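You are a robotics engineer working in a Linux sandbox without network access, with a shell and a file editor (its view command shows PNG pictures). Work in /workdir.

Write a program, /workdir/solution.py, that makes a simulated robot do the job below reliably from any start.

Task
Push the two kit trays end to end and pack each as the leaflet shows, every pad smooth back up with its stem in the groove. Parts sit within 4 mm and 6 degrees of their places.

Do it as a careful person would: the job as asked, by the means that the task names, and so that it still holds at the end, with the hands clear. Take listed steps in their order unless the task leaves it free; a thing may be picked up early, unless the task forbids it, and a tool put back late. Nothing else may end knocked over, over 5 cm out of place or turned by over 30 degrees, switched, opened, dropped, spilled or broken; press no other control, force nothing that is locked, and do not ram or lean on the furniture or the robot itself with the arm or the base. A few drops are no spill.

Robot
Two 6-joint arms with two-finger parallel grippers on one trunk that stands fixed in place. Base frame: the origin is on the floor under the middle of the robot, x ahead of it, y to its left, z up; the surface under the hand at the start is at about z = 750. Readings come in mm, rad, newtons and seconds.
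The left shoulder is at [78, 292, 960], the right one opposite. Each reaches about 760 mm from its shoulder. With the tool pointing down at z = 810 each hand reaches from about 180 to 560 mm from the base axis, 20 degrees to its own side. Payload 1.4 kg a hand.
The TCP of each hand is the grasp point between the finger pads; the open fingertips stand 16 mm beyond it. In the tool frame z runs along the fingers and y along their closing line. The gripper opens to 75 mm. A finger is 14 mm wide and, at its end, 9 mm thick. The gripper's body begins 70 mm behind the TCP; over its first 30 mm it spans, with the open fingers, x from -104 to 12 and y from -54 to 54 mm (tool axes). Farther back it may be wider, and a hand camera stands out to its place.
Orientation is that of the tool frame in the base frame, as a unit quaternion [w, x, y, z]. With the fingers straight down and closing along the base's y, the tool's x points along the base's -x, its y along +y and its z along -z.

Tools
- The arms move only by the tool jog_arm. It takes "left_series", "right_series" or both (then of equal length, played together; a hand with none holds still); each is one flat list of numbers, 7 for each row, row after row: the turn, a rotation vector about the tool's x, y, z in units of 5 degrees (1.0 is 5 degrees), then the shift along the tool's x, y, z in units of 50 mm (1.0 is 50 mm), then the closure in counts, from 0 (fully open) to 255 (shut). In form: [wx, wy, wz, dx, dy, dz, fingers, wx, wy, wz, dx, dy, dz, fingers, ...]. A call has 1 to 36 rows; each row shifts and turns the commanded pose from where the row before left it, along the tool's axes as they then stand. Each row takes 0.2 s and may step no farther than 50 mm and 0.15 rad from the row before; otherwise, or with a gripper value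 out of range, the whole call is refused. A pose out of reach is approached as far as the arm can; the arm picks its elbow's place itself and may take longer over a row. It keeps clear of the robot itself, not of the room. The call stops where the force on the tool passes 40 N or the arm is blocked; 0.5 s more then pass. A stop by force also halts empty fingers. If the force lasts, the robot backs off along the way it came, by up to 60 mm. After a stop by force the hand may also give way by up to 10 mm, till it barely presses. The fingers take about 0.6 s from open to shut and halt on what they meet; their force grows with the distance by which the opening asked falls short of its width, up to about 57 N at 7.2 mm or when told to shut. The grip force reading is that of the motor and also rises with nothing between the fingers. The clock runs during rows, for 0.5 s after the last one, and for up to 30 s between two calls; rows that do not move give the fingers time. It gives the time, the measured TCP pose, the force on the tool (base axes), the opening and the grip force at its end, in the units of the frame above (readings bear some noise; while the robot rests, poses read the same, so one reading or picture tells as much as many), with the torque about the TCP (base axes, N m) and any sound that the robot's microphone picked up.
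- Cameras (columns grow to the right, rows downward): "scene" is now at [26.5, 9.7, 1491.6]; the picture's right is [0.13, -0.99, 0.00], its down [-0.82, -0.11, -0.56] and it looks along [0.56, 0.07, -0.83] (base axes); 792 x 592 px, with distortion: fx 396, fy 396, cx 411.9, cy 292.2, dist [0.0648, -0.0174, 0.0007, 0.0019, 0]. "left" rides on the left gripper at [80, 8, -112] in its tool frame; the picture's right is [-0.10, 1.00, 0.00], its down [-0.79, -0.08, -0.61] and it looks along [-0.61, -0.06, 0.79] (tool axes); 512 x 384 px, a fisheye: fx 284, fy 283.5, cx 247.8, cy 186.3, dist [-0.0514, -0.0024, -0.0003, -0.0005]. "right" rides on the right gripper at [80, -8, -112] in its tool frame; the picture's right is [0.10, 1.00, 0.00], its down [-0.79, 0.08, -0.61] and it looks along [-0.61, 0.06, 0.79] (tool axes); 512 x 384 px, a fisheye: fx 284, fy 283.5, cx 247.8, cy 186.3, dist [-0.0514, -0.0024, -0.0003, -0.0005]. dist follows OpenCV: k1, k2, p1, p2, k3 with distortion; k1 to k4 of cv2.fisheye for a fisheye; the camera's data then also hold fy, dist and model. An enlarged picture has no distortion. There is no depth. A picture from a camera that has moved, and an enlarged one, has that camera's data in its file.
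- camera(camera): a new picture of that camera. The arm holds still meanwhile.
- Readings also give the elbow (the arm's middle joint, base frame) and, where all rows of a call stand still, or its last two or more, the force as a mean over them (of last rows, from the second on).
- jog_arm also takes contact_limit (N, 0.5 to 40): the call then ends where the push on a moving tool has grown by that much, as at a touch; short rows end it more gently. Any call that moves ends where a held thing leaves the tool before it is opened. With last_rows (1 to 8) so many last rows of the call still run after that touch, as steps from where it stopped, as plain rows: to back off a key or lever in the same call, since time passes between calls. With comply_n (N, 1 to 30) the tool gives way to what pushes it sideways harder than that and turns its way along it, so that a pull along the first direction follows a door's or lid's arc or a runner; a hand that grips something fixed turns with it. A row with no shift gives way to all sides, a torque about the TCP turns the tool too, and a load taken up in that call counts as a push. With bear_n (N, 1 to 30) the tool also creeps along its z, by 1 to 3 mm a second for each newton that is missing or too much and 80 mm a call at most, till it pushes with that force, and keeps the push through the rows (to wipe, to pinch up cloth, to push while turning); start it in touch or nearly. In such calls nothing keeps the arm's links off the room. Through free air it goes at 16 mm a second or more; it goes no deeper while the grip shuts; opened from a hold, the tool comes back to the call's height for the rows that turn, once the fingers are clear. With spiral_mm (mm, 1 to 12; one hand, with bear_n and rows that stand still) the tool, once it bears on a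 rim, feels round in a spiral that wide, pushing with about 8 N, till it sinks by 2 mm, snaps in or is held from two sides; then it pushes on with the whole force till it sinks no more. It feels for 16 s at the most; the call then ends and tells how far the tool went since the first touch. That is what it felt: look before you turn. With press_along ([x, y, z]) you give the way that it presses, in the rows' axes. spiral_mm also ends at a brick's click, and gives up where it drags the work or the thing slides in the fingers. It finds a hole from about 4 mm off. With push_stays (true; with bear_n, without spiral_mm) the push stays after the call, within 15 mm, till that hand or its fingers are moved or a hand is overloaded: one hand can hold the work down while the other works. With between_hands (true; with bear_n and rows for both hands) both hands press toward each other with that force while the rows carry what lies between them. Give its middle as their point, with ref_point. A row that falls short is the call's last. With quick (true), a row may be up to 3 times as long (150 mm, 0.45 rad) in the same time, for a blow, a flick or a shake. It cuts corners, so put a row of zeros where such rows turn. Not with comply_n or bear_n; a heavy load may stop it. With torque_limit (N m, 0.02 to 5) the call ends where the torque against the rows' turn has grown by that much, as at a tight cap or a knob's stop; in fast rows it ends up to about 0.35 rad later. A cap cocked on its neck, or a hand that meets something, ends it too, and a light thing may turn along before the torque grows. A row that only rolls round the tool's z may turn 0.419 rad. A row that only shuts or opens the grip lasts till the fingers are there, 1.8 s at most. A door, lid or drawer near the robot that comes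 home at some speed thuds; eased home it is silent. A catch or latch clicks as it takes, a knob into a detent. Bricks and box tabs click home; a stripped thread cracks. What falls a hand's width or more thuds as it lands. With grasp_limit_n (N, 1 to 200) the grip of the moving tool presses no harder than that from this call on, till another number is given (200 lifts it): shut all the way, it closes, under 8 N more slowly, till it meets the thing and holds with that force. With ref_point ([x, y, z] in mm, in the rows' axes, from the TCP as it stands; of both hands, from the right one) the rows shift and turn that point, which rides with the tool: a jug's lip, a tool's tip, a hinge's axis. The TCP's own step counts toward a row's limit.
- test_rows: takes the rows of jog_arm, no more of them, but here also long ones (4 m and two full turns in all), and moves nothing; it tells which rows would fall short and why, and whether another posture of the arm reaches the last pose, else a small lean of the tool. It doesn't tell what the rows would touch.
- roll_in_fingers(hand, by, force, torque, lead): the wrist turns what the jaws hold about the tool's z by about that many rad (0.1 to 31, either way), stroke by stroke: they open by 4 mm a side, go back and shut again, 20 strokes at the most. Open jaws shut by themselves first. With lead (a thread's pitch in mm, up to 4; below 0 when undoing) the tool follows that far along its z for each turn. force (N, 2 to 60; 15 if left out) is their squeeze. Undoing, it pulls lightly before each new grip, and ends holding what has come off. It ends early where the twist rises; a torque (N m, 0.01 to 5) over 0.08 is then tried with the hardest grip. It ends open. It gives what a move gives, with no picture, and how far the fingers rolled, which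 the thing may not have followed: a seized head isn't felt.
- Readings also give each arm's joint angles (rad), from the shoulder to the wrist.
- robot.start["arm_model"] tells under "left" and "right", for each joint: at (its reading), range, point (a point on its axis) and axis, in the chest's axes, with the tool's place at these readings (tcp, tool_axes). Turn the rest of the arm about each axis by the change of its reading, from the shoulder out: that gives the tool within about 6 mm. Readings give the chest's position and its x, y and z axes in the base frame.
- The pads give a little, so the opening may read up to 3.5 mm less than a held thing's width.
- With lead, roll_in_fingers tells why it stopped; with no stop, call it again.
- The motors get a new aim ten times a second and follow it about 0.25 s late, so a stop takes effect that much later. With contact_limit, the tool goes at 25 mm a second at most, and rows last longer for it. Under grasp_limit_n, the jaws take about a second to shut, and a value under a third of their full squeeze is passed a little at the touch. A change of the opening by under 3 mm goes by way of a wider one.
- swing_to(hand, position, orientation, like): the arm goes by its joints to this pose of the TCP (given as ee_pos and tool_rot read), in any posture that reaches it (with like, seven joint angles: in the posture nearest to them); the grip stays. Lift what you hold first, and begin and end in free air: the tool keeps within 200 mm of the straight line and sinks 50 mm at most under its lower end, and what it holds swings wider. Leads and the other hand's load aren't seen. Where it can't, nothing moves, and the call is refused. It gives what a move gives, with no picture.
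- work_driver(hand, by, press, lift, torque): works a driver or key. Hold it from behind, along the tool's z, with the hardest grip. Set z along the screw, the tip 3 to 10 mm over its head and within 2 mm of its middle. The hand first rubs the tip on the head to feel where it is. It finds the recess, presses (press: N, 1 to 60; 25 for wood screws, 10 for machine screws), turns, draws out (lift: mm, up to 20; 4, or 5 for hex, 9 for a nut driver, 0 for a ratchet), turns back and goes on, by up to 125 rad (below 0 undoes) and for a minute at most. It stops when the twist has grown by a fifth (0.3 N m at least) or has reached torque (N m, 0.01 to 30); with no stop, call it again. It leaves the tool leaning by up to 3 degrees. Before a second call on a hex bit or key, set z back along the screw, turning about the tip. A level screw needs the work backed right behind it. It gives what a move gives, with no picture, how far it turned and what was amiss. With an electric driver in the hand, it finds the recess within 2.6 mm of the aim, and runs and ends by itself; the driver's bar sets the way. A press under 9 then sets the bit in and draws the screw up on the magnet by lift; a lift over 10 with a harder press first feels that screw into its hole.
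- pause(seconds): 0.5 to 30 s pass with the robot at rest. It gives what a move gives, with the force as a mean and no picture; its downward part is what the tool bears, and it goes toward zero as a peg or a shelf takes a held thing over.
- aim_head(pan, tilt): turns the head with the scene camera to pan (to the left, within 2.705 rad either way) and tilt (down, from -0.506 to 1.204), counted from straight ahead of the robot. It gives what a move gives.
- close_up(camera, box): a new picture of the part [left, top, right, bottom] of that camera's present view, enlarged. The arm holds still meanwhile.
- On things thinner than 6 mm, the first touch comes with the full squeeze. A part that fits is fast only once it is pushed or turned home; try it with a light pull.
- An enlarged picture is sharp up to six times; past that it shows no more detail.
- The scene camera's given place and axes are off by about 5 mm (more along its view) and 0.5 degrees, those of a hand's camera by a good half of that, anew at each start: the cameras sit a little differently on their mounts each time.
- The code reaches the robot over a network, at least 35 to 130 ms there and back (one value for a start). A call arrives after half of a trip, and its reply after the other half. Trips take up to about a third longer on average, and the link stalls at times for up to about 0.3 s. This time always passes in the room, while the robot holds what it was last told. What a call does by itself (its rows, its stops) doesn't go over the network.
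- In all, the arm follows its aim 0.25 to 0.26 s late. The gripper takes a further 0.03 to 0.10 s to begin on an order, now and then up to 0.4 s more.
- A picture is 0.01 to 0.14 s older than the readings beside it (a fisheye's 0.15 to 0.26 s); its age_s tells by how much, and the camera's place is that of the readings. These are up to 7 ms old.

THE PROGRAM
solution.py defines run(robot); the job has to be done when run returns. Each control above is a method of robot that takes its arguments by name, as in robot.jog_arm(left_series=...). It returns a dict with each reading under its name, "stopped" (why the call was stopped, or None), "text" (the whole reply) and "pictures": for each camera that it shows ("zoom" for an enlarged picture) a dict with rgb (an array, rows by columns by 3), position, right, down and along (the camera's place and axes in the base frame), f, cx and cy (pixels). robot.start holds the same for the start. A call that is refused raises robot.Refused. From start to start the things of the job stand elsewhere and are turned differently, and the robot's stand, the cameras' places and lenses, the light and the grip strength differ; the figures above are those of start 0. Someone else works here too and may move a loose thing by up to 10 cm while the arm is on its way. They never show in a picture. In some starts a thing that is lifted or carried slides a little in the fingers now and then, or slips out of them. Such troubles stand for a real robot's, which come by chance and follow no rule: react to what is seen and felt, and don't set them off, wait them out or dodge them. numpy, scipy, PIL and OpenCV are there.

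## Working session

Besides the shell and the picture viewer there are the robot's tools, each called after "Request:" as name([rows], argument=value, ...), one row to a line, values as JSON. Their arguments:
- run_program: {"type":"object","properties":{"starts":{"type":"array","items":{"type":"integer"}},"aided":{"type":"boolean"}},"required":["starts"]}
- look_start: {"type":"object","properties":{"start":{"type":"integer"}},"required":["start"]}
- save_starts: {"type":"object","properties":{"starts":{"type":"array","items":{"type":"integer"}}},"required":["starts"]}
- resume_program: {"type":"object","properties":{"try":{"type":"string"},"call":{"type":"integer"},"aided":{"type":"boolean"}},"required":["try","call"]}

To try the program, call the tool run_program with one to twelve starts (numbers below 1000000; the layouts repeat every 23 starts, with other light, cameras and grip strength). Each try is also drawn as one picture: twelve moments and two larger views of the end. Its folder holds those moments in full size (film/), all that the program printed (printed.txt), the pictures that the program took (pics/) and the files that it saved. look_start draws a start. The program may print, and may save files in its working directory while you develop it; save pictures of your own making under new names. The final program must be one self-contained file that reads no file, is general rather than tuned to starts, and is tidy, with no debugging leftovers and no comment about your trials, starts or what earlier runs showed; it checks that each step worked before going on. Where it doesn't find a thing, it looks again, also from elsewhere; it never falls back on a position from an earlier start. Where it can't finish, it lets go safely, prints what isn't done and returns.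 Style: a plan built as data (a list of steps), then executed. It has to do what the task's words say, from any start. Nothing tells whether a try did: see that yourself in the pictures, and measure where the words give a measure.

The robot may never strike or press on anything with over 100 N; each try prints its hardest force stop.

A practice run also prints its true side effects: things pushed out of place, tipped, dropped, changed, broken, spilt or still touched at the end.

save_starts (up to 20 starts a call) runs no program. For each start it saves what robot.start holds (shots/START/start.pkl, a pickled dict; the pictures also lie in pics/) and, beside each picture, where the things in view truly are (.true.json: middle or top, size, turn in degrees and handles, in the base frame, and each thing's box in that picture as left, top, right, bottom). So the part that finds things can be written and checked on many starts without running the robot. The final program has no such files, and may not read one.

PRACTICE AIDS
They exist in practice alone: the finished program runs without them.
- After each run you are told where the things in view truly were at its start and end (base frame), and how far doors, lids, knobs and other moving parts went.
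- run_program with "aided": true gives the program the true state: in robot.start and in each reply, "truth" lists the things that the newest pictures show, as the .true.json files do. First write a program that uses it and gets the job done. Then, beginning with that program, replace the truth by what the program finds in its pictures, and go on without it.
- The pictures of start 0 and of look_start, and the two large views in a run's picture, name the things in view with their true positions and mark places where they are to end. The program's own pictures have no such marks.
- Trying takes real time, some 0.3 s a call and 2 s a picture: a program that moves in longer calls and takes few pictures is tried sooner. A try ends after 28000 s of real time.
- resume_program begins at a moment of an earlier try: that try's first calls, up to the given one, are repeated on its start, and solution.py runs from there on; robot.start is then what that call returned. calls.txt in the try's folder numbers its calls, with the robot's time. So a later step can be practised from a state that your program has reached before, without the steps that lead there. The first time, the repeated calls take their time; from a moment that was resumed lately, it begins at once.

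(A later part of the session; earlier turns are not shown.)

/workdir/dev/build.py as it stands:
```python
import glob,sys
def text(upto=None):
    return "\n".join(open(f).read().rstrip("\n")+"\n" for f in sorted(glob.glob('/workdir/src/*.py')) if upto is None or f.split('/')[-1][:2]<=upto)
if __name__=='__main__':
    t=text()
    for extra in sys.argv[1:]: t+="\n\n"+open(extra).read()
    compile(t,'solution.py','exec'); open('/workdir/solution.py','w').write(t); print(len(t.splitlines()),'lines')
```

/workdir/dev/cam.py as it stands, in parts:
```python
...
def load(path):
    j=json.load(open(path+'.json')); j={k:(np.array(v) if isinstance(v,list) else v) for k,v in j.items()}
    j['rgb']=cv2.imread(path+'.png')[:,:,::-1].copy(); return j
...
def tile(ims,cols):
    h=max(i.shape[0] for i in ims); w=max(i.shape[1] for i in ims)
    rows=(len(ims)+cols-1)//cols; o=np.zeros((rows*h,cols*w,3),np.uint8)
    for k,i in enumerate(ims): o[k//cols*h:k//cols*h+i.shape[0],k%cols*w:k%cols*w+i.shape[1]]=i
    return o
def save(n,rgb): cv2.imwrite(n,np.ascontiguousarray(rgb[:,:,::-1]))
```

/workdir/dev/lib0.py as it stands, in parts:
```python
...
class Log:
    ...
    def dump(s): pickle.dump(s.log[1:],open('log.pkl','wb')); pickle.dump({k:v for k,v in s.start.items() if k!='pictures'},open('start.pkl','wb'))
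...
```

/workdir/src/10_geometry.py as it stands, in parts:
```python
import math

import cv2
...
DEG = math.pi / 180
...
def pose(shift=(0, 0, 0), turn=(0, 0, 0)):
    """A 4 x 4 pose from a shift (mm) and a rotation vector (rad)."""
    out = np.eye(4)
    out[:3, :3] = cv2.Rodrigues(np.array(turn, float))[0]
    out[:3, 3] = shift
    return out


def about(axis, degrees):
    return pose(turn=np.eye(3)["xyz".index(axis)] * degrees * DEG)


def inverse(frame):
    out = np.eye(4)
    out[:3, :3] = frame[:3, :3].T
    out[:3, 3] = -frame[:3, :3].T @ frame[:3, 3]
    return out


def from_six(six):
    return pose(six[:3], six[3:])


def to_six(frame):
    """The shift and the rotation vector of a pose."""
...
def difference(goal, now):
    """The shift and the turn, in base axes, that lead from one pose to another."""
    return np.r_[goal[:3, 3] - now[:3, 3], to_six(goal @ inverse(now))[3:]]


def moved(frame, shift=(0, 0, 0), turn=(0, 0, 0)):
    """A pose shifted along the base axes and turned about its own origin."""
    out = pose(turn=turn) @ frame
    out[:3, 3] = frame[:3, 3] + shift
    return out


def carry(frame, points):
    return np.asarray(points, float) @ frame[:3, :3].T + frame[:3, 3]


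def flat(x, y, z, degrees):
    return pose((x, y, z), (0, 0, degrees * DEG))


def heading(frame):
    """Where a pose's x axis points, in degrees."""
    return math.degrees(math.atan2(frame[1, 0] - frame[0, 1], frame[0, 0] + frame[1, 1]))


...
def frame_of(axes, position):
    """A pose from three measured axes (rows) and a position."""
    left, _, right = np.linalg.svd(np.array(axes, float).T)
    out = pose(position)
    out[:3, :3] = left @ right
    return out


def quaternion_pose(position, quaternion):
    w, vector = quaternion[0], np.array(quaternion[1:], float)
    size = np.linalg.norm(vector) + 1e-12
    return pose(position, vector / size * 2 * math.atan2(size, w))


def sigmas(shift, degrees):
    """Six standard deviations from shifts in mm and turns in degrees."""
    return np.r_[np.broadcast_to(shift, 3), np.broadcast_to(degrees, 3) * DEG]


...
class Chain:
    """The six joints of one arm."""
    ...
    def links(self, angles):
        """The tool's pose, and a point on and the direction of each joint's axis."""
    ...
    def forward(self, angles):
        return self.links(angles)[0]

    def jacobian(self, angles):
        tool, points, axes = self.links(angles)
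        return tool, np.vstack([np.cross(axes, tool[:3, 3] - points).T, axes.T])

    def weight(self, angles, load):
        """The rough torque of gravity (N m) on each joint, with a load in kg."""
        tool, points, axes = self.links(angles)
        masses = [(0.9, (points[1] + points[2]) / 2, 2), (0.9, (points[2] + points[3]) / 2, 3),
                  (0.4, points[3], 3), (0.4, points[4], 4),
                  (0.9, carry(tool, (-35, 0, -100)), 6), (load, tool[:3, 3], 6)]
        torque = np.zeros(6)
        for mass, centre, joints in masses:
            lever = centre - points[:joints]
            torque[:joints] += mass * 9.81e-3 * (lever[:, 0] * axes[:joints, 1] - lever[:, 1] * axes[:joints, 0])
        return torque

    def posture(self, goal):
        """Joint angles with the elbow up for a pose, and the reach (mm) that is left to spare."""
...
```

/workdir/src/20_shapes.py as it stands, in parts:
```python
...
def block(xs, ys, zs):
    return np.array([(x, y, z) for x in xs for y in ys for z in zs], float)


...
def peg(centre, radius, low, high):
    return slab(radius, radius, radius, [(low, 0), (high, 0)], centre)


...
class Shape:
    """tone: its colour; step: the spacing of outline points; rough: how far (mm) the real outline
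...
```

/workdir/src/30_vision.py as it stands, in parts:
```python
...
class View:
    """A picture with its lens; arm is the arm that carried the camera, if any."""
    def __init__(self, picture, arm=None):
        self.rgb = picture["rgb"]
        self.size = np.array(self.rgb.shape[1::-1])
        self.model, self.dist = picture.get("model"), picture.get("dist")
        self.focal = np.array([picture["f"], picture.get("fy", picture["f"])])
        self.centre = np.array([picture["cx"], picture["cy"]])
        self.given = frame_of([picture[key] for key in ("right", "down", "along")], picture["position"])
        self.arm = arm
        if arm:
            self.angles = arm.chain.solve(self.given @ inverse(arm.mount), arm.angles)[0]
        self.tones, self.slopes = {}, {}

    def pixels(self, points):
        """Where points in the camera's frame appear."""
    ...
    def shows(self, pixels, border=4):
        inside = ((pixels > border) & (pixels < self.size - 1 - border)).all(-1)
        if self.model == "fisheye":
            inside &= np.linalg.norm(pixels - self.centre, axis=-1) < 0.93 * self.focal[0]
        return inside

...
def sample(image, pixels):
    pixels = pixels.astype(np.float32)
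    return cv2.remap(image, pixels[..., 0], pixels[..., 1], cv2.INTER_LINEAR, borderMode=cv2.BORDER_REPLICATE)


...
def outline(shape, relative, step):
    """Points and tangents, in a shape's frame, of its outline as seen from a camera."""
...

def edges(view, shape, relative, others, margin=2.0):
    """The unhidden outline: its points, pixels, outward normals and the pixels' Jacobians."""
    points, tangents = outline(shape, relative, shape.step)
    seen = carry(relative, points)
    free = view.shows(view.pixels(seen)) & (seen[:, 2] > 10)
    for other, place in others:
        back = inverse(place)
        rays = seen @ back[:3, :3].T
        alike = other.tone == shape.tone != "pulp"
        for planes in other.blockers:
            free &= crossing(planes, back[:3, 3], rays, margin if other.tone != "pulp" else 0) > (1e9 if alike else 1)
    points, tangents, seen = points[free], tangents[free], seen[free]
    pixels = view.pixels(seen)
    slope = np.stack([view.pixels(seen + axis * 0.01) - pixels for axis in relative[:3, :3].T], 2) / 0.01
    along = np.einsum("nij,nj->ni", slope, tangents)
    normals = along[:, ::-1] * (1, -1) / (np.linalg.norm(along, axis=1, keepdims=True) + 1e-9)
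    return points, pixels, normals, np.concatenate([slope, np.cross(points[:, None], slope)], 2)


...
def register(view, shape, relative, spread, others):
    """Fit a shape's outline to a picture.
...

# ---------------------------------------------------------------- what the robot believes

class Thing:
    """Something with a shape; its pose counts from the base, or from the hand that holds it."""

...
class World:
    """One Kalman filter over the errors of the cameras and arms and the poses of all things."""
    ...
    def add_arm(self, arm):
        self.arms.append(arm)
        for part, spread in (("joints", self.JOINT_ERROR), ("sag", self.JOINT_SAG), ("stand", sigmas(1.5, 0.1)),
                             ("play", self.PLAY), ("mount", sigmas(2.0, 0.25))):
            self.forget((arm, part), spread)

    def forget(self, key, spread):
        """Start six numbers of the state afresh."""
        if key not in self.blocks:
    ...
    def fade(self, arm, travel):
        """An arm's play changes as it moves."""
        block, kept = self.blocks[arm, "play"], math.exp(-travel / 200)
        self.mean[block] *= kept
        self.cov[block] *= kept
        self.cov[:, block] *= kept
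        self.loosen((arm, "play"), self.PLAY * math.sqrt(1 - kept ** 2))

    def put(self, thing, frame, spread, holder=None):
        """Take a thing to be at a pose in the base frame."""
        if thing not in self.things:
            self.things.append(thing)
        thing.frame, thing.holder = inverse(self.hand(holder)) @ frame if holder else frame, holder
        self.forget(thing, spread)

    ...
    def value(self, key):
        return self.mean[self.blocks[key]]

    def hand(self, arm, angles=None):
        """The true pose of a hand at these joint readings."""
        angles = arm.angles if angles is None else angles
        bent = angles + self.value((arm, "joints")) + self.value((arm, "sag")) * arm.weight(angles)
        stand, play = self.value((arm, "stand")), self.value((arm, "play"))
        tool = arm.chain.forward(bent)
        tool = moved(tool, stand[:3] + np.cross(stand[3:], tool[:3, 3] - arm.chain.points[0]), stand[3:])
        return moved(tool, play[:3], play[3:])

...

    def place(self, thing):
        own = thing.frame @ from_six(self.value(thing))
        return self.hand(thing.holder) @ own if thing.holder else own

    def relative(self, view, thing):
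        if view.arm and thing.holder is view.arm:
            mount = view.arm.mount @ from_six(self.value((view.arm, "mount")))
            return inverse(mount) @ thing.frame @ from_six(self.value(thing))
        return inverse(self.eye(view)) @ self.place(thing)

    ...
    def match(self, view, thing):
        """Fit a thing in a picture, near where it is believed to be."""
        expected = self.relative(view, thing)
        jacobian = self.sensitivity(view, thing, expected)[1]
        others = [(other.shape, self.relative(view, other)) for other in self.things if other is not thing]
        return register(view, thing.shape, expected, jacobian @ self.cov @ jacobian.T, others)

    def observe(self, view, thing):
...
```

```bash
cd /workdir && python - <<'E'
s=open('src/10_geometry.py').read()
a=s.index("    def jacobian(self"); b=s.index("    def weight(self")
s=s[:a]+s[b:]
s=s.replace("import math\n","import copy\nimport functools\nimport math\n")
open('src/10_geometry.py','w').write(s)

s=open('src/20_shapes.py').read()
s+='''LIMB = Shape([peg((0, 0), 42, -30, 290)[::4]], "any")
FINGER = [(16, 6.2, -5.1, 0.4, 3.0), (12, 6.5, -9.3, 0.5, 3.5), (0, 7, -17, 0, 5.2), (-12, 7.3, -27, 0.5, 7.0),
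          (-25, 7.5, -39.5, 1.4, 12.1), (-38, 7.5, -54, 2.9, 17.5), (-50, 7.5, -78, 4, 22.5), (-64, 8, -100, 4, 25)]


@functools.lru_cache(None)
def hand_shape(gap):
    """The gripper in the tool's frame; FINGER gives z, both edges' x, and the inner and outer y."""
    levels = [np.array([(front, inner, z), (front, outer, z), (back, inner, z), (back, 0.8 * outer, z)])
              + (0, gap / 2, 0) for z, front, back, inner, outer in FINGER]
    pieces = [np.vstack(pair) * (1, side, 1) for pair in zip(levels, levels[1:]) for side in (1, -1)]
    body = [block((-104, 10), (-50, 50), (-85, -64)), peg((-44, 0), 36, -250, -85)[::4]]
    walls = [np.vstack(pieces[first:last:2]) for first, last in ((0, 6), (1, 6), (6, 14), (7, 14))]
    return Shape(pieces + body, "dark", share=0.7, length=150, drawn=10, walls=walls + body)
'''
open('src/20_shapes.py','w').write(s)

s=open('src/30_vision.py').read()
s=s.replace('''        self.arm = arm
        if arm:
            self.angles = arm.chain.solve(self.given @ inverse(arm.mount), arm.angles)[0]
        self.tones, self.slopes = {}, {}
''','''        self.arm, self.tones, self.slopes = arm, {}, {}
''')
a=s.index("    def hand(self, arm"); b=s.index("    def place(self")
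s=s[:a]+'''    def warp(self, arm, angles):
        """What turns a hand's reading into its true pose, at these joint readings."""
        bent = angles + self.value((arm, "joints")) + self.value((arm, "sag")) * arm.chain.weight(angles, arm.load)
        stand, play = self.value((arm, "stand")), self.value((arm, "play"))
        tool = arm.chain.forward(bent)
        tool = moved(tool, stand[:3] + np.cross(stand[3:], tool[:3, 3] - arm.chain.points[0]), stand[3:])
        return moved(tool, play[:3], play[3:]) @ inverse(arm.chain.forward(angles))

    def hand(self, arm):
        return self.warp(arm, arm.angles) @ arm.reading

    def eye(self, view):
        if view.arm:
            return self.hand(view.arm) @ view.arm.mount @ from_six(self.value((view.arm, "mount")))
        return view.given @ from_six(self.value("scene"))

'''+s[b:]
s=s.replace('''        others = [(other.shape, self.relative(view, other)) for other in self.things if other is not thing]
        return register(view, thing.shape, expected, jacobian @ self.cov @ jacobian.T, others)
''','''        return register(view, thing.shape, expected, jacobian @ self.cov @ jacobian.T, self.around(view, thing))

    def around(self, view, thing):
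        """All that may hide a thing in a view, as shapes with their poses."""
        others = [(other.shape, self.relative(view, other)) for other in self.things if other is not thing]
        back = inverse(self.eye(view))
        return others + [(LIMB, back @ limb) for arm in self.arms if arm is not view.arm for limb in arm.limbs()]
''')
s=s.replace('''            self.forget((arm, part), spread)

''','''            self.forget((arm, part), spread)
        self.put(arm.fingers, self.hand(arm), sigmas(0.1, 0.05), arm)

''',1)
open('src/30_vision.py','w').write(s)
E
cat > src/40_arm.py <<'E'

# ---------------------------------------------------------------- moving

DOWN = about("y", 180)


class Trouble(Exception):
    """A step did not work."""


def between(start, end, share):
    step = difference(end, start) * share
    return moved(start, step[:3], step[3:])


class Arm:
    """One arm. Its goals are true poses; the world's error model turns them into commands."""

    def __init__(self, robot, world, side):
        self.robot, self.world, self.side = robot, world, side
        self.chain, self.load, self.closure = Chain(robot.start, side), 0.0, 0.0
        self.fingers = Thing(side + " hand", None)
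        self.read(robot.start)
        self.command = self.reading
        self.mount = inverse(self.reading) @ View(robot.start["pictures"][side]).given
        world.add_arm(self)

    def read(self, reply):
        self.reading = quaternion_pose(reply[self.side + "_ee_pos"], reply[self.side + "_tool_rot"])
        self.angles = np.array(reply[self.side + "_joint angles"])[Chain.JOINTS]
        self.gap, self.force = reply[self.side + "_finger_gap"], np.array(reply[self.side + "_force"])
        self.fingers.shape = hand_shape(round(self.gap))

    @property
    def hand(self):
        return self.world.hand(self)

    def limbs(self):
        """Poses of the upper arm and the forearm, z along each."""
        _, points, axes = self.chain.links(self.angles)
        along = [(points[i + 1] - points[i]) / np.linalg.norm(points[i + 1] - points[i]) for i in (1, 2)]
        return [frame_of([np.cross(axes[1], z), axes[1], z], point) for z, point in zip(along, points[1:])]

    def aim(self, goal):
        """The reading that the hand gives when it truly is at a pose."""
        reading = goal
        for _ in range(3):
            reading = inverse(self.world.warp(self, self.chain.posture(reading)[0])) @ goal
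        return reading

    def spare(self, goal):
        return self.chain.posture(self.aim(goal))[1]

    def play(self, path, pace=35.0, **options):
        """Lead the command through these poses, easing in and out, at most pace mm a row."""
        path = [self.command] + path
        steps = [difference(end, start) for start, end in zip(path, path[1:])]
        marks = np.cumsum([0] + [max(np.linalg.norm(step[:3]), 360 * np.linalg.norm(step[3:]), 1e-6) for step in steps])
        count = math.ceil(1.5 * marks[-1] / pace)
        rows, start = [], self.reading
        for share in np.arange(1, count + 1) / count:
            mark = marks[-1] * share ** 2 * (3 - 2 * share)
            index = min(np.searchsorted(marks, mark), len(path) - 1) - 1
            goal = between(path[index], path[index + 1], (mark - marks[index]) / (marks[index + 1] - marks[index]))
            step, self.command = to_six(inverse(self.command) @ goal), goal
            rows.append([*step[3:] / (5 * DEG), *step[:3] / 50, self.closure])
        rows.append([0] * 6 + [self.closure])
        for first in range(0, len(rows), 36):
            series = [float(number) for row in rows[first:first + 36] for number in row]
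            reply = self.robot.jog_arm(**{self.side + "_series": series}, **options)
            self.read(reply)
            if reply["stopped"]:
                self.command = self.reading
                break
        travel = difference(self.reading, start)
        self.world.fade(self, np.linalg.norm(travel[:3]) + 200 * np.linalg.norm(travel[3:]))
        return reply["stopped"]

    def travel(self, *goals, pace=45.0):
        """Go through free air by straight lines, the wrist turning as its joints allow."""
        path, start = [], self.command
        for end in map(self.aim, goals):
            first, last = self.chain.posture(start)[0], self.chain.posture(end)[0]
            for share in np.arange(1, 8) / 8:
                path.append(self.chain.forward(first + share * (last - first)))
                path[-1][:3, 3] = between(start, end, share)[:3, 3]
            path.append(end)
            start = end
        stopped = self.play(path, pace)
        if stopped:
            raise Trouble(f"the {self.side} arm was stopped ({stopped})")

    def shift(self, *goals, pace=15.0):
        """Move the command by just what lies between the hand and each goal."""
        lead = self.command @ inverse(self.reading)
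        return self.play([lead @ self.aim(goal) for goal in goals], pace)

    def miss(self, goal):
        return difference(goal, self.hand)

    def settle(self, goal, within=1.0, tries=5):
        """Work the soft joints up to a pose; True if the hand got there."""
        for _ in range(tries):
            miss = self.miss(goal)
            if np.linalg.norm(miss[:3]) < within and np.linalg.norm(miss[3:]) < 0.7 * within * DEG:
                return True
            self.shift(goal)
        return np.linalg.norm(self.miss(goal)[:3]) < 2 * within

    def open(self, gap, **options):
        """Set the fingers to a gap in mm; 0 shuts them."""
        self.closure = 255 * (1 - gap / 75)
        return self.play([self.command] * 2, **options)

    def park(self):
        here = self.hand
        outward = 1 if self.side == "left" else -1
        rest = flat(190, 500 * outward, 1020, 30 * outward) @ DOWN
        self.travel(moved(here, (0, 0, max(0, 980 - here[2, 3]))), rest)
E
cat > dev/x_survey.py <<'E'
def run(robot):
    import pickle
    world = World()
    arms = {s: Arm(robot, world, s) for s in ("left", "right")}
    for a in arms.values():
        a.park(); print(a.reading[:3,3], a.command[:3,3])
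    pan, tilt = robot.start["head pan, tilt"]
    r = robot.aim_head(pan=0.0, tilt=1.0)
    r0 = robot.camera(camera="scene")
    v = View(r0["pictures"]["scene"])
    out = {"start": {k: x for k, x in robot.start.items() if k != "pictures"}, "arms": r, "scene": r0["pictures"]["scene"], "truth": r0.get("truth")}
    for name, ys in (("right", (-660, -200)), ("middle", (-420, 380)), ("left", (150, 600))):
        px = v.pixels(carry(inverse(v.given), block((230, 690), ys, (750, 850))))
        lo, hi = np.maximum(px.min(0), 0), np.minimum(px.max(0), v.size - 1)
        out[name] = robot.close_up(camera="scene", box=[int(x) for x in (*lo, *hi)])["pictures"]["zoom"]
        print(name, px.min(0), px.max(0), out[name]["f"])
    pickle.dump(out, open("survey.pkl", "wb"))
E
python dev/build.py dev/x_survey.py
```

```text
717 lines
```

Request:
run_program(starts=[0,2,6,17], aided=true)

```text
start 0: the program ran to its end; ended at 8 s after 7 calls; force stops 0; side effects: none; picture: runs/010_start0/film.png
truly, at the start (base frame, mm): kit post middle [618.0, 200.0, 804.0], turned 0.0 degrees; kit link arm middle [371.0, -351.0, 764.0], turned -83.0 degrees; kit charging pad middle [406.0, 475.0, 788.0], turned -90.0 degrees; kit screw pouch middle [575.0, -334.0, 771.0], turned -85.0 degrees; kit cable bundle middle [469.0, -343.0, 764.0], turned -87.0 degrees; kit tray middle [437.0, -79.0, 801.0], turned -82.0 degrees; kit post middle [618.0, -45.0, 804.0], turned 0.0 degrees; kit link arm middle [419.0, -347.0, 764.0], turned -86.0 degrees; kit charging pad middle [551.0, 469.0, 788.0], turned -95.0 degrees; kit screw pouch middle [625.0, -329.0, 771.0], turned -85.0 degrees; kit cable bundle middle [525.0, -338.0, 764.0], turned -84.0 degrees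; kit tray middle [408.0, 230.0, 801.0], turned -94.0 degrees; small parts board middle [491.0, -341.0, 759.0], turned -85.0 degrees; pad rest middle [479.0, 472.0, 767.0], turned -93.0 degrees; post rest middle [608.0, 75.0, 775.0], turned -90.0 degrees
truly, at the end (base frame, mm): kit post middle [618.0, 200.0, 804.0], turned 0.0 degrees; kit link arm middle [371.0, -351.0, 764.0], turned -83.0 degrees; kit charging pad middle [406.0, 475.0, 788.0], turned -90.0 degrees; kit screw pouch middle [575.0, -334.0, 771.0], turned -85.0 degrees; kit cable bundle middle [469.0, -343.0, 764.0], turned -87.0 degrees; kit tray middle [437.0, -79.0, 801.0], turned -82.0 degrees; kit post middle [618.0, -45.0, 804.0], turned 0.0 degrees; kit link arm middle [419.0, -347.0, 764.0], turned -86.0 degrees; kit charging pad middle [551.0, 469.0, 788.0], turned -95.0 degrees; kit screw pouch middle [625.0, -329.0, 771.0], turned -85.0 degrees; kit cable bundle middle [525.0, -338.0, 764.0], turned -84.0 degrees; kit tray middle [408.0, 230.0, 801.0], turned -94.0 degrees; pad rest middle [479.0, 472.0, 767.0], turned -93.0 degrees; small parts board middle [491.0, -341.0, 759.0], turned -85.0 degrees
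[ 188.6  497.8 1018.3] [ 190.  500. 1020.]
[ 192.4 -498.4 1016.7] [ 190. -500. 1020.]
right [493.17741488 194.80120871] [837.76059957 421.37321172] 1034.1
middle [175.31385505 196.28860657] [676.55588737 418.57138205] 640.2
left [ 31.20964441 195.55365115] [351.40156958 419.67122226] 1023.2

start 2: the program ran to its end; ended at 8 s after 7 calls; force stops 0; side effects: none; picture: runs/010_start2/film.png
truly, at the start (base frame, mm): kit post middle [568.0, -1.0, 804.0], turned 0.0 degrees; kit link arm middle [319.0, -545.0, 764.0], turned -87.0 degrees; kit charging pad middle [375.0, 267.0, 788.0], turned -65.0 degrees; kit screw pouch middle [524.0, -542.0, 771.0], turned -89.0 degrees; kit cable bundle middle [417.0, -544.0, 764.0], turned -91.0 degrees; kit tray middle [385.0, -310.0, 801.0], turned -79.0 degrees; kit post middle [568.0, -246.0, 804.0], turned 0.0 degrees; kit link arm middle [367.0, -544.0, 764.0], turned -90.0 degrees; kit charging pad middle [509.0, 322.0, 788.0], turned -70.0 degrees; kit screw pouch middle [574.0, -542.0, 771.0], turned -89.0 degrees; kit cable bundle middle [473.0, -543.0, 764.0], turned -88.0 degrees; kit tray middle [387.0, 4.0, 801.0], turned -86.0 degrees; small parts board middle [439.0, -544.0, 759.0], turned -89.0 degrees; pad rest middle [442.0, 295.0, 767.0], turned -68.0 degrees; post rest middle [558.0, -125.0, 775.0], turned -90.0 degrees
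truly, at the end (base frame, mm): kit post middle [568.0, -1.0, 804.0], turned 0.0 degrees; kit link arm middle [319.0, -545.0, 764.0], turned -87.0 degrees; kit charging pad middle [375.0, 267.0, 788.0], turned -65.0 degrees; kit screw pouch middle [524.0, -542.0, 771.0], turned -89.0 degrees; kit cable bundle middle [417.0, -544.0, 764.0], turned -91.0 degrees; kit tray middle [385.0, -310.0, 801.0], turned -79.0 degrees; kit post middle [568.0, -246.0, 804.0], turned 0.0 degrees; kit link arm middle [367.0, -544.0, 764.0], turned -90.0 degrees; kit charging pad middle [509.0, 322.0, 788.0], turned -70.0 degrees; kit screw pouch middle [574.0, -542.0, 771.0], turned -89.0 degrees; kit cable bundle middle [473.0, -543.0, 764.0], turned -88.0 degrees; kit tray middle [387.0, 4.0, 801.0], turned -86.0 degrees; small parts board middle [439.0, -544.0, 759.0], turned -89.0 degrees; pad rest middle [442.0, 295.0, 767.0], turned -68.0 degrees
[ 188.1  496.7 1019.6] [ 190.  500. 1020.]
[ 191.2 -501.3 1019.8] [ 190. -500. 1020.]
right [472.80421602 218.39322987] [732.81535913 389.20394269] 970.0
middle [232.79320244 219.6254734 ] [611.29738466 387.2900481 ] 639.3
left [123.78220277 219.51710102] [365.73846512 388.94467794] 1022.2

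start 6: the program ran to its end; ended at 7 s after 7 calls; force stops 0; side effects: none; picture: runs/010_start6/film.png
truly, at the start (base frame, mm): kit post middle [568.0, 50.0, 804.0], turned 0.0 degrees; kit link arm middle [322.0, -461.0, 764.0], turned 85.0 degrees; kit charging pad middle [392.0, 323.0, 788.0], turned -86.0 degrees; kit screw pouch middle [525.0, -441.0, 771.0], turned -88.0 degrees; kit cable bundle middle [423.0, -429.0, 764.0], turned 94.0 degrees; kit tray middle [393.0, -209.0, 801.0], turned -81.0 degrees; kit post middle [568.0, -195.0, 804.0], turned 0.0 degrees; kit link arm middle [368.0, -446.0, 764.0], turned -89.0 degrees; kit charging pad middle [537.0, 327.0, 788.0], turned -91.0 degrees; kit screw pouch middle [575.0, -439.0, 771.0], turned -88.0 degrees; kit cable bundle middle [474.0, -443.0, 764.0], turned -87.0 degrees; kit tray middle [385.0, 94.0, 801.0], turned -102.0 degrees; small parts board middle [440.0, -444.0, 759.0], turned -88.0 degrees; pad rest middle [465.0, 325.0, 767.0], turned -89.0 degrees; post rest middle [558.0, -75.0, 775.0], turned -90.0 degrees
truly, at the end (base frame, mm): kit post middle [568.0, 50.0, 804.0], turned 0.0 degrees; kit link arm middle [322.0, -461.0, 764.0], turned 85.0 degrees; kit charging pad middle [392.0, 323.0, 788.0], turned -86.0 degrees; kit screw pouch middle [525.0, -441.0, 771.0], turned -88.0 degrees; kit cable bundle middle [423.0, -429.0, 764.0], turned 94.0 degrees; kit tray middle [393.0, -209.0, 801.0], turned -81.0 degrees; kit post middle [568.0, -195.0, 804.0], turned 0.0 degrees; kit link arm middle [368.0, -446.0, 764.0], turned -89.0 degrees; kit charging pad middle [537.0, 327.0, 788.0], turned -91.0 degrees; kit screw pouch middle [575.0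, -439.0, 771.0], turned -88.0 degrees; kit cable bundle middle [474.0, -443.0, 764.0], turned -87.0 degrees; kit tray middle [385.0, 94.0, 801.0], turned -102.0 degrees; small parts board middle [440.0, -444.0, 759.0], turned -88.0 degrees; pad rest middle [465.0, 325.0, 767.0], turned -89.0 degrees
[ 188.1  497.5 1019.1] [ 190.  500. 1020.]
[ 192.1 -501.5 1019.7] [ 190. -500. 1020.]
right [480.2686151  210.17777687] [770.56874464 401.04211732] 970.4
middle [212.43278331 211.45078856] [634.7825167  398.71972772] 640.5
left [ 90.97009885 210.91953479] [360.81459938 399.81218462] 1022.1

start 17: the program ran to its end; ended at 7 s after 7 calls; force stops 0; side effects: none; picture: runs/010_start17/film.png
truly, at the start (base frame, mm): kit post middle [618.0, 149.0, 804.0], turned 0.0 degrees; kit link arm middle [388.0, -355.0, 764.0], turned -88.0 degrees; kit charging pad middle [436.0, 418.0, 788.0], turned -96.0 degrees; kit screw pouch middle [593.0, -355.0, 771.0], turned -90.0 degrees; kit cable bundle middle [486.0, -355.0, 764.0], turned -92.0 degrees; kit tray middle [426.0, -117.0, 801.0], turned -85.0 degrees; kit post middle [618.0, -96.0, 804.0], turned 0.0 degrees; kit link arm middle [436.0, -355.0, 764.0], turned -91.0 degrees; kit charging pad middle [580.0, 396.0, 788.0], turned -101.0 degrees; kit screw pouch middle [643.0, -355.0, 771.0], turned -90.0 degrees; kit cable bundle middle [553.0, -365.0, 764.0], turned -97.0 degrees; kit tray middle [438.0, 180.0, 801.0], turned -90.0 degrees; small parts board middle [508.0, -355.0, 759.0], turned -90.0 degrees; pad rest middle [509.0, 407.0, 767.0], turned -99.0 degrees; post rest middle [608.0, 25.0, 775.0], turned -90.0 degrees
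truly, at the end (base frame, mm): kit post middle [618.0, 149.0, 804.0], turned 0.0 degrees; kit link arm middle [388.0, -355.0, 764.0], turned -88.0 degrees; kit charging pad middle [436.0, 418.0, 788.0], turned -96.0 degrees; kit screw pouch middle [593.0, -355.0, 771.0], turned -90.0 degrees; kit cable bundle middle [486.0, -355.0, 764.0], turned -92.0 degrees; kit tray middle [426.0, -117.0, 801.0], turned -85.0 degrees; kit post middle [618.0, -96.0, 804.0], turned 0.0 degrees; kit link arm middle [436.0, -355.0, 764.0], turned -91.0 degrees; kit charging pad middle [580.0, 396.0, 788.0], turned -101.0 degrees; kit screw pouch middle [643.0, -355.0, 771.0], turned -90.0 degrees; kit cable bundle middle [553.0, -365.0, 764.0], turned -97.0 degrees; kit tray middle [438.0, 180.0, 801.0], turned -90.0 degrees; pad rest middle [509.0, 407.0, 767.0], turned -99.0 degrees; small parts board middle [508.0, -355.0, 759.0], turned -90.0 degrees
[ 187.6  497.9 1019.3] [ 190.  500. 1020.]
[ 191.8 -502.5 1018.7] [ 190. -500. 1020.]
right [484.37180086 205.79950743] [791.87008158 407.97935787] 970.5
middle [200.73402754 207.11501511] [648.01894331 405.46378515] 638.8
left [ 72.14947399 206.447294  ] [357.91363744 406.4244967 ] 1024.8
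```

```bash
cd /workdir/dev && python -c "
from S import *
ims=[]
for n in (2,17):
    d=pickle.load(open(f'/workdir/runs/010_start{n}/survey.pkl','rb'))
    ims+=[d[k]['rgb'] for k in ('scene','right')]
save('/workdir/v/a.png',tile(ims,2))
"
```

```text
(no output)
```

View /workdir/v/a.png

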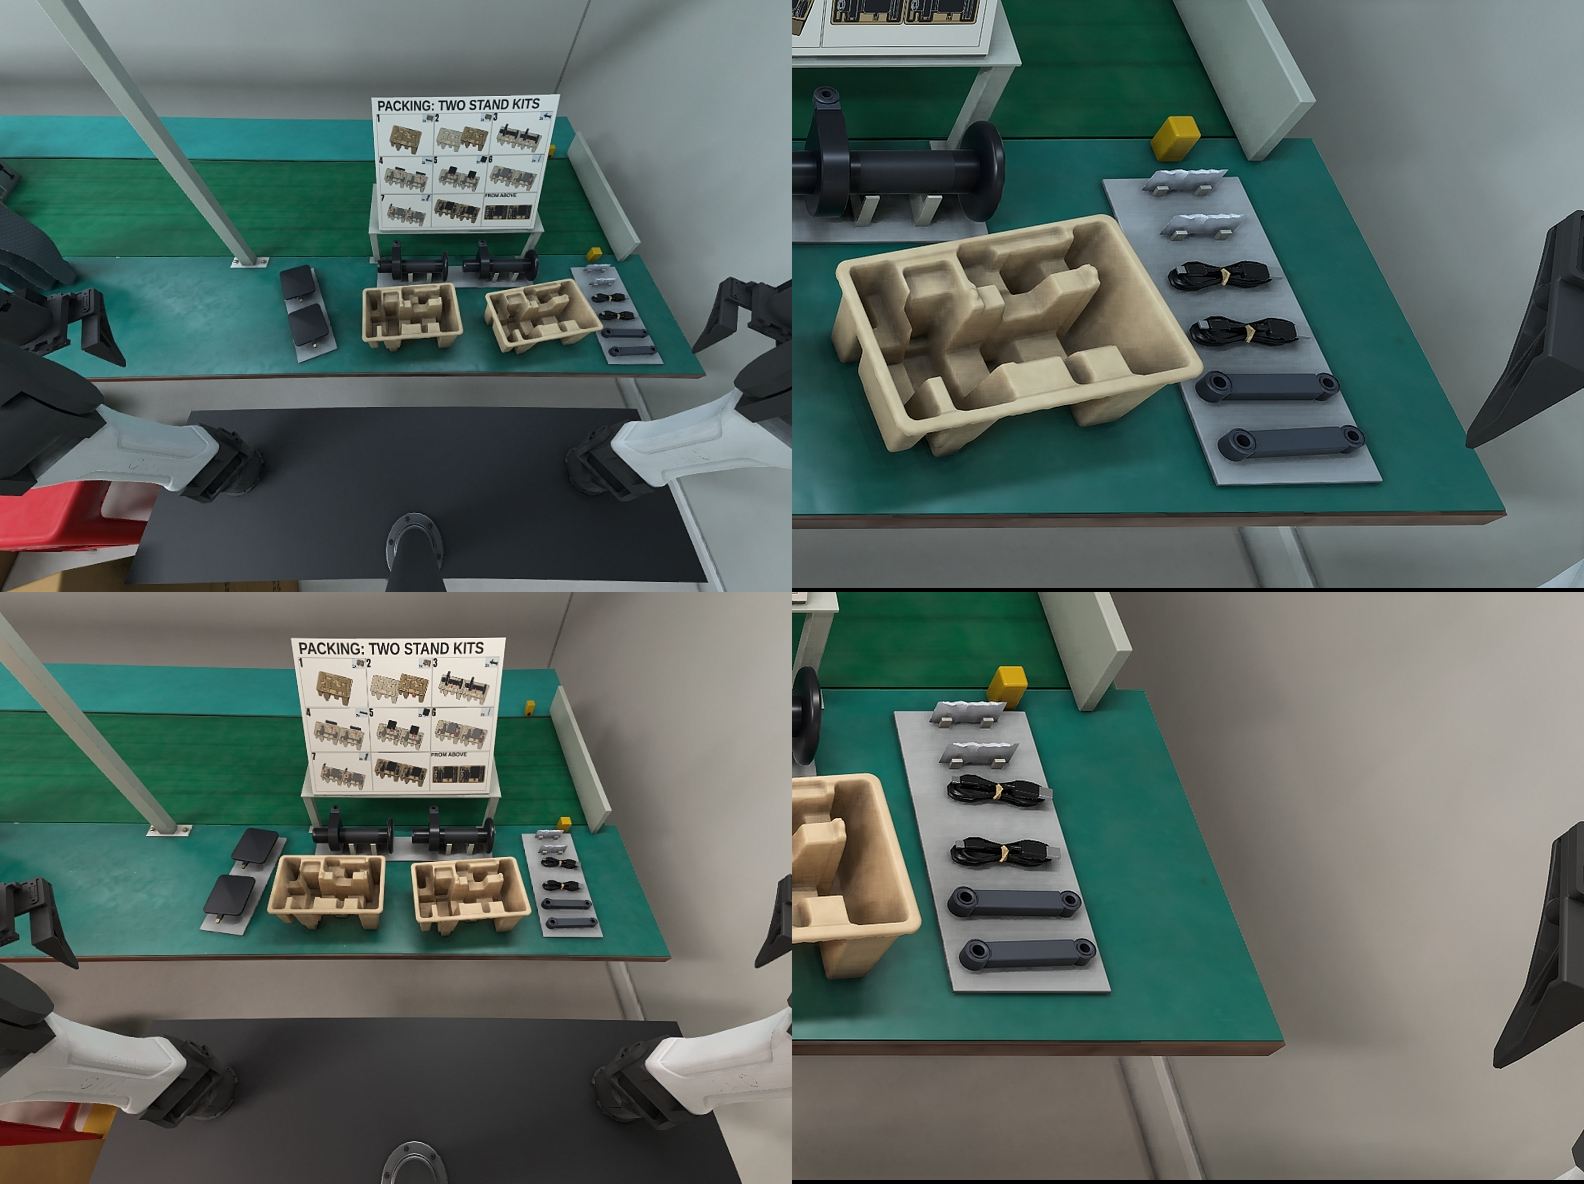

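```bash
cd /workdir && python - <<'E'
s=open('src/30_vision.py').read()
s=s.replace('''

# ---------------------------------------------------------------- what the robot believes
''','''

def search(view, eye, shape, resting, region, headings, count):
    """The best few poses, with scores, of a shape that lies anywhere in a region (xs, ys).

    The picture is redrawn as if the camera looked straight down, so that a shift of the
    thing is a shift of its outline.
    """
    level, cell = carry(resting, shape.middle)[2], shape.step / 2
    rim = np.linalg.norm(shape.points - shape.middle, axis=1).max() * 1.3 + 8
    xs, ys = (np.arange(high + rim, low - rim, -cell) for low, high in region)
    ground = np.stack(np.broadcast_arrays(xs[:, None], ys, level), -1)
    pixels = view.pixels(carry(inverse(eye), ground))
    flat_view = View({"rgb": sample(view.rgb, pixels), "f": (eye[2, 3] - level) / cell,
                      "cx": (ys[0] - eye[1, 3]) / cell, "cy": (xs[0] - eye[0, 3]) / cell, "position": eye[:3, 3],
                      "right": (0, -1, 0), "down": (-1, 0, 0), "along": (0, 0, -1)})
    slope = flat_view.slope(shape.tone, 1.3) * view.shows(pixels)[..., None].astype(np.float32)
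    border, middle = int(rim / cell), np.array([len(ys) // 2, len(xs) // 2])
    rows, columns = len(xs) - 2 * border, len(ys) - 2 * border
    scores = np.zeros((len(headings), rows, columns), np.float32)
    for score, turn in zip(scores, headings):
        frame = flat(xs[middle[1]], ys[middle[0]], 0, turn) @ resting
        _, where, normals, _ = edges(flat_view, shape, inverse(flat_view.given) @ frame, [], border=-1e4)
        keep = np.linspace(0, len(where) - 1, 70).astype(int)
        for (u, v), normal in zip(np.clip(where[keep] - middle + border, 0, 2 * border).round().astype(int),
                                  normals[keep].astype(np.float32)):
            patch = slope[v:v + rows, u:u + columns]
            match = np.maximum(patch[..., 0] * -normal[0] - patch[..., 1] * normal[1], 0)
            score += match * match / 70
    found, best, apart = [], scores.max(0), int(np.ptp(shape.points, axis=0)[:2].min() / 2 / cell) + 8
    for _ in range(count):
        row, column = np.unravel_index(best.argmax(), best.shape)
        turn = headings[scores[:, row, column].argmax()]
        found.append((flat(xs[row + border], ys[column + border], 0, turn) @ resting, best[row, column]))
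        best[max(row - apart, 0):row + apart, max(column - apart, 0):column + apart] = 0
    return found


# ---------------------------------------------------------------- what the robot believes
''')
s=s.replace("def edges(view, shape, relative, others, margin=2.0):","def edges(view, shape, relative, others, margin=2.0, border=4):").replace("free = view.shows(view.pixels(seen)) &","free = view.shows(view.pixels(seen), border) &")
open('src/30_vision.py','w').write(s)
E
cat > dev/t_search.py <<'E'
from S import *
def tr(truth,name): return [(t['centre'][:2],t['yaw']) for t in truth if t['name']==name]
for run in sys.argv[1:]:
    d=pickle.load(open(f'/workdir/runs/{run}/survey.pkl','rb')); print(run)
    for name,shape,z,tile_,region,heads in (('kit tray',TRAY,750,'middle',((280,520),(-380,300)),np.arange(-90,90,4)),
        ('kit post',POST,800.5,'middle',((480,660),(-300,260)),np.arange(-6,7,3)),
        ('kit charging pad',PAD,784,'left',((280,640),(200,540)),np.arange(-180,180,6)),
        ('kit link arm',LINK,756,'right',((240,660),(-600,-260)),np.arange(-180,180,5)),
        ('kit cable bundle',CABLE,756,'right',((240,660),(-600,-260)),np.arange(-180,180,6)),
        ('kit screw pouch',POUCH,756,'right',((440,680),(-600,-260)),np.arange(-105,-74,3)),
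        ('small parts board',BOARD,750,'right',((350,560),(-600,-260)),np.arange(-21,22,3))):
        v=View(d[tile_]); t0=time.time()
        f=search(v,v.given,shape,pose((0,0,z)),region,heads,5)
        out=[]
        for fr,sc in f:
            fit=register(v,shape,inverse(v.given)@fr,np.diag(sigmas((3,3,4),(1,1,3))**2),[])
            p=v.given@fit[0] if fit else fr
            out.append(f'({p[0,3]:.0f},{p[1,3]:.0f},{heading(p):.0f}) {sc:.2f}/{fit[3] if fit else 0:.2f}')
        print(f' {name[4:9]} {time.time()-t0:.1f}s',*out,'|',tr(d['truth'],name))
E
cd dev && python t_search.py 010_start0 010_start2 010_start6 010_start17
```

```text
010_start0
 tray 1.6s (422,235,-3) 0.75/0.91 (449,-77,8) 0.75/0.90 (463,-230,4) 0.42/0.41 (416,143,-4) 0.38/0.39 (378,-235,5) 0.35/0.37 | [([437.0, -79.0], -82.0), ([408.0, 230.0], -94.0)]
 post 0.8s (626,-44,-1) 0.45/0.59 (627,204,-0) 0.37/0.74 (485,237,-8) 0.23/0.20 (597,71,7) 0.23/0.18 (519,-78,-3) 0.20/0.23 | [([618.0, 200.0], 0.0), ([618.0, -45.0], 0.0)]
 charg 1.8s (430,478,0) 0.62/0.96 (576,471,-5) 0.61/0.98 (619,212,89) 0.33/0.35 (376,459,-93) 0.30/0.38 (445,329,176) 0.28/0.32 | [([406.0, 475.0], -90.0), ([551.0, 469.0], -95.0)]
 link  4.3s (429,-343,4) 0.57/0.93 (381,-347,7) 0.54/0.91 (536,-347,5) 0.37/0.27 (430,-361,4) 0.36/0.48 (479,-351,3) 0.34/0.33 | [([371.0, -351.0], -83.0), ([419.0, -347.0], -86.0)]
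 cable 4.0s (535,-334,-84) 0.68/0.86 (479,-338,-87) 0.64/0.83 (377,-334,-86) 0.52/0.43 (431,-357,96) 0.50/0.57 (426,-333,-84) 0.49/0.53 | [([469.0, -343.0], -87.0), ([525.0, -338.0], -84.0)]
 screw 2.6s (635,-327,-86) 0.57/0.98 (636,-329,-85) 0.47/0.94 (584,-331,-86) 0.45/0.97 (633,-324,-86) 0.44/0.83 (637,-336,-83) 0.41/0.42 | [([575.0, -334.0], -85.0), ([625.0, -329.0], -85.0)]
 l par 0.6s (506,-342,5) 0.75/0.92 (376,-348,4) 0.46/0.54 (480,-557,-1) 0.30/0.35 (561,-558,-1) 0.28/0.33 (399,-557,-1) 0.23/0.26 | [([491.0, -341.0], -85.0)]
010_start2
 tray 1.3s (382,2,5) 0.74/0.91 (382,-312,12) 0.65/0.90 (391,-86,5) 0.48/0.53 (363,-221,11) 0.38/0.39 (377,98,4) 0.32/0.35 | [([385.0, -310.0], -79.0), ([387.0, 4.0], -86.0)]
 post 0.7s (558,-1,0) 0.50/0.74 (560,-248,1) 0.35/0.72 (560,-132,1) 0.21/0.34 (660,-262,-0) 0.21/0.24 (572,143,0) 0.18/0.22 | [([568.0, -1.0], 0.0), ([568.0, -246.0], 0.0)]
 charg 1.9s (514,326,20) 0.56/0.87 (380,270,26) 0.55/0.95 (426,292,-158) 0.23/0.36 (283,233,-90) 0.21/0.30 (602,472,-90) 0.20/0.30 | [([375.0, 267.0], -65.0), ([509.0, 322.0], -70.0)]
 link  5.4s (365,-547,0) 0.56/0.99 (317,-548,-177) 0.50/0.72 (362,-537,0) 0.36/0.71 (589,-362,-100) 0.35/0.39 (416,-558,0) 0.34/0.29 | [([319.0, -545.0], -87.0), ([367.0, -544.0], -90.0)]
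 cable 5.0s (472,-545,-88) 0.63/0.83 (416,-547,-90) 0.62/0.82 (364,-533,-89) 0.49/0.56 (315,-535,-88) 0.46/0.49 (480,-397,-65) 0.44/0.60 | [([417.0, -544.0], -91.0), ([473.0, -543.0], -88.0)]
 screw 3.1s (571,-543,-89) 0.63/0.99 (573,-546,-90) 0.51/0.97 (521,-544,-90) 0.51/0.99 (507,-378,-78) 0.50/0.64 (509,-383,-78) 0.49/0.59 | [([524.0, -542.0], -89.0), ([574.0, -542.0], -89.0)]
 l par 0.5s (439,-549,1) 0.59/0.65 (533,-545,1) 0.36/0.41 (362,-547,2) 0.32/0.40 (470,-286,2) 0.29/0.23 (358,-305,11) 0.25/0.32 | [([439.0, -544.0], -89.0)]
010_start6
 tray 1.3s (383,99,-11) 0.74/0.91 (393,-207,8) 0.70/0.85 (408,-321,3) 0.45/0.32 (366,8,-12) 0.37/0.46 (404,186,-11) 0.31/0.37 | [([393.0, -209.0], -81.0), ([385.0, 94.0], -102.0)]
 post 1.2s (562,54,-0) 0.47/0.69 (562,-193,1) 0.35/0.57 (562,-78,1) 0.22/0.29 (558,-11,-0) 0.21/0.23 (490,141,-12) 0.18/0.20 | [([568.0, 50.0], 0.0), ([568.0, -195.0], 0.0)]
 charg 2.1s (546,331,-1) 0.62/0.91 (401,328,4) 0.59/0.93 (348,314,-89) 0.31/0.34 (459,223,-179) 0.23/0.28 (481,331,0) 0.22/0.16 | [([392.0, 323.0], -86.0), ([537.0, 327.0], -91.0)]
 link  5.3s (366,-442,1) 0.65/0.99 (320,-457,175) 0.64/0.93 (364,-425,1) 0.42/0.53 (320,-469,-5) 0.40/0.48 (367,-455,-179) 0.40/0.57 | [([322.0, -461.0], 85.0), ([368.0, -446.0], -89.0)]
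 cable 4.8s (471,-437,-87) 0.64/0.81 (421,-426,-88) 0.62/0.64 (364,-429,-90) 0.54/0.48 (320,-444,-96) 0.51/0.47 (320,-471,86) 0.49/0.60 | [([423.0, -429.0], 94.0), ([474.0, -443.0], -87.0)]
 screw 2.7s (570,-434,-89) 0.58/0.99 (515,-268,-81) 0.50/0.64 (514,-262,-81) 0.50/0.68 (572,-436,-89) 0.49/0.92 (517,-273,-81) 0.48/0.60 | [([525.0, -441.0], -88.0), ([575.0, -439.0], -88.0)]
 l par 0.6s (442,-444,2) 0.66/0.82 (534,-439,1) 0.43/0.55 (366,-441,2) 0.35/0.48 (523,-258,-3) 0.24/0.11 (393,-315,8) 0.24/0.35 | [([440.0, -444.0], -88.0)]
010_start17
 tray 1.1s (428,-119,5) 0.74/0.85 (439,178,0) 0.72/0.79 (435,-294,-90) 0.43/0.48 (443,85,1) 0.37/0.39 (442,277,0) 0.32/0.39 | [([426.0, -117.0], -85.0), ([438.0, 180.0], -90.0)]
 post 0.6s (617,-100,0) 0.47/0.72 (615,148,-0) 0.44/0.69 (616,17,0) 0.25/0.30 (483,-112,-5) 0.23/0.18 (508,178,-0) 0.23/0.24 | [([618.0, 149.0], 0.0), ([618.0, -96.0], 0.0)]
 charg 1.8s (448,415,-6) 0.66/0.94 (592,393,-11) 0.65/0.95 (607,207,90) 0.43/0.44 (395,403,-99) 0.29/0.40 (462,267,180) 0.28/0.28 | [([436.0, 418.0], -96.0), ([580.0, 396.0], -101.0)]
 link  4.2s (437,-358,-1) 0.64/0.98 (389,-358,2) 0.61/1.00 (439,-368,-1) 0.41/0.64 (387,-343,2) 0.39/0.59 (434,-348,-1) 0.39/0.58 | [([388.0, -355.0], -88.0), ([436.0, -355.0], -91.0)]
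 cable 3.4s (488,-358,-91) 0.67/0.87 (556,-368,-96) 0.64/0.72 (437,-370,90) 0.49/0.59 (435,-347,-88) 0.49/0.54 (388,-345,-88) 0.49/0.51 | [([486.0, -355.0], -92.0), ([553.0, -365.0], -97.0)]
 screw 2.2s (645,-359,-90) 0.63/0.95 (646,-361,-90) 0.50/0.95 (594,-359,-91) 0.48/0.97 (643,-355,-90) 0.47/0.87 (645,-374,-90) 0.46/0.62 | [([593.0, -355.0], -90.0), ([643.0, -355.0], -90.0)]
 l par 0.4s (514,-362,0) 0.79/0.91 (397,-360,0) 0.44/0.48 (552,-262,-8) 0.21/0.15 (466,-265,-0) 0.16/0.26 (465,-480,0) 0.12/0.21 | [([508.0, -355.0], -90.0)]
```

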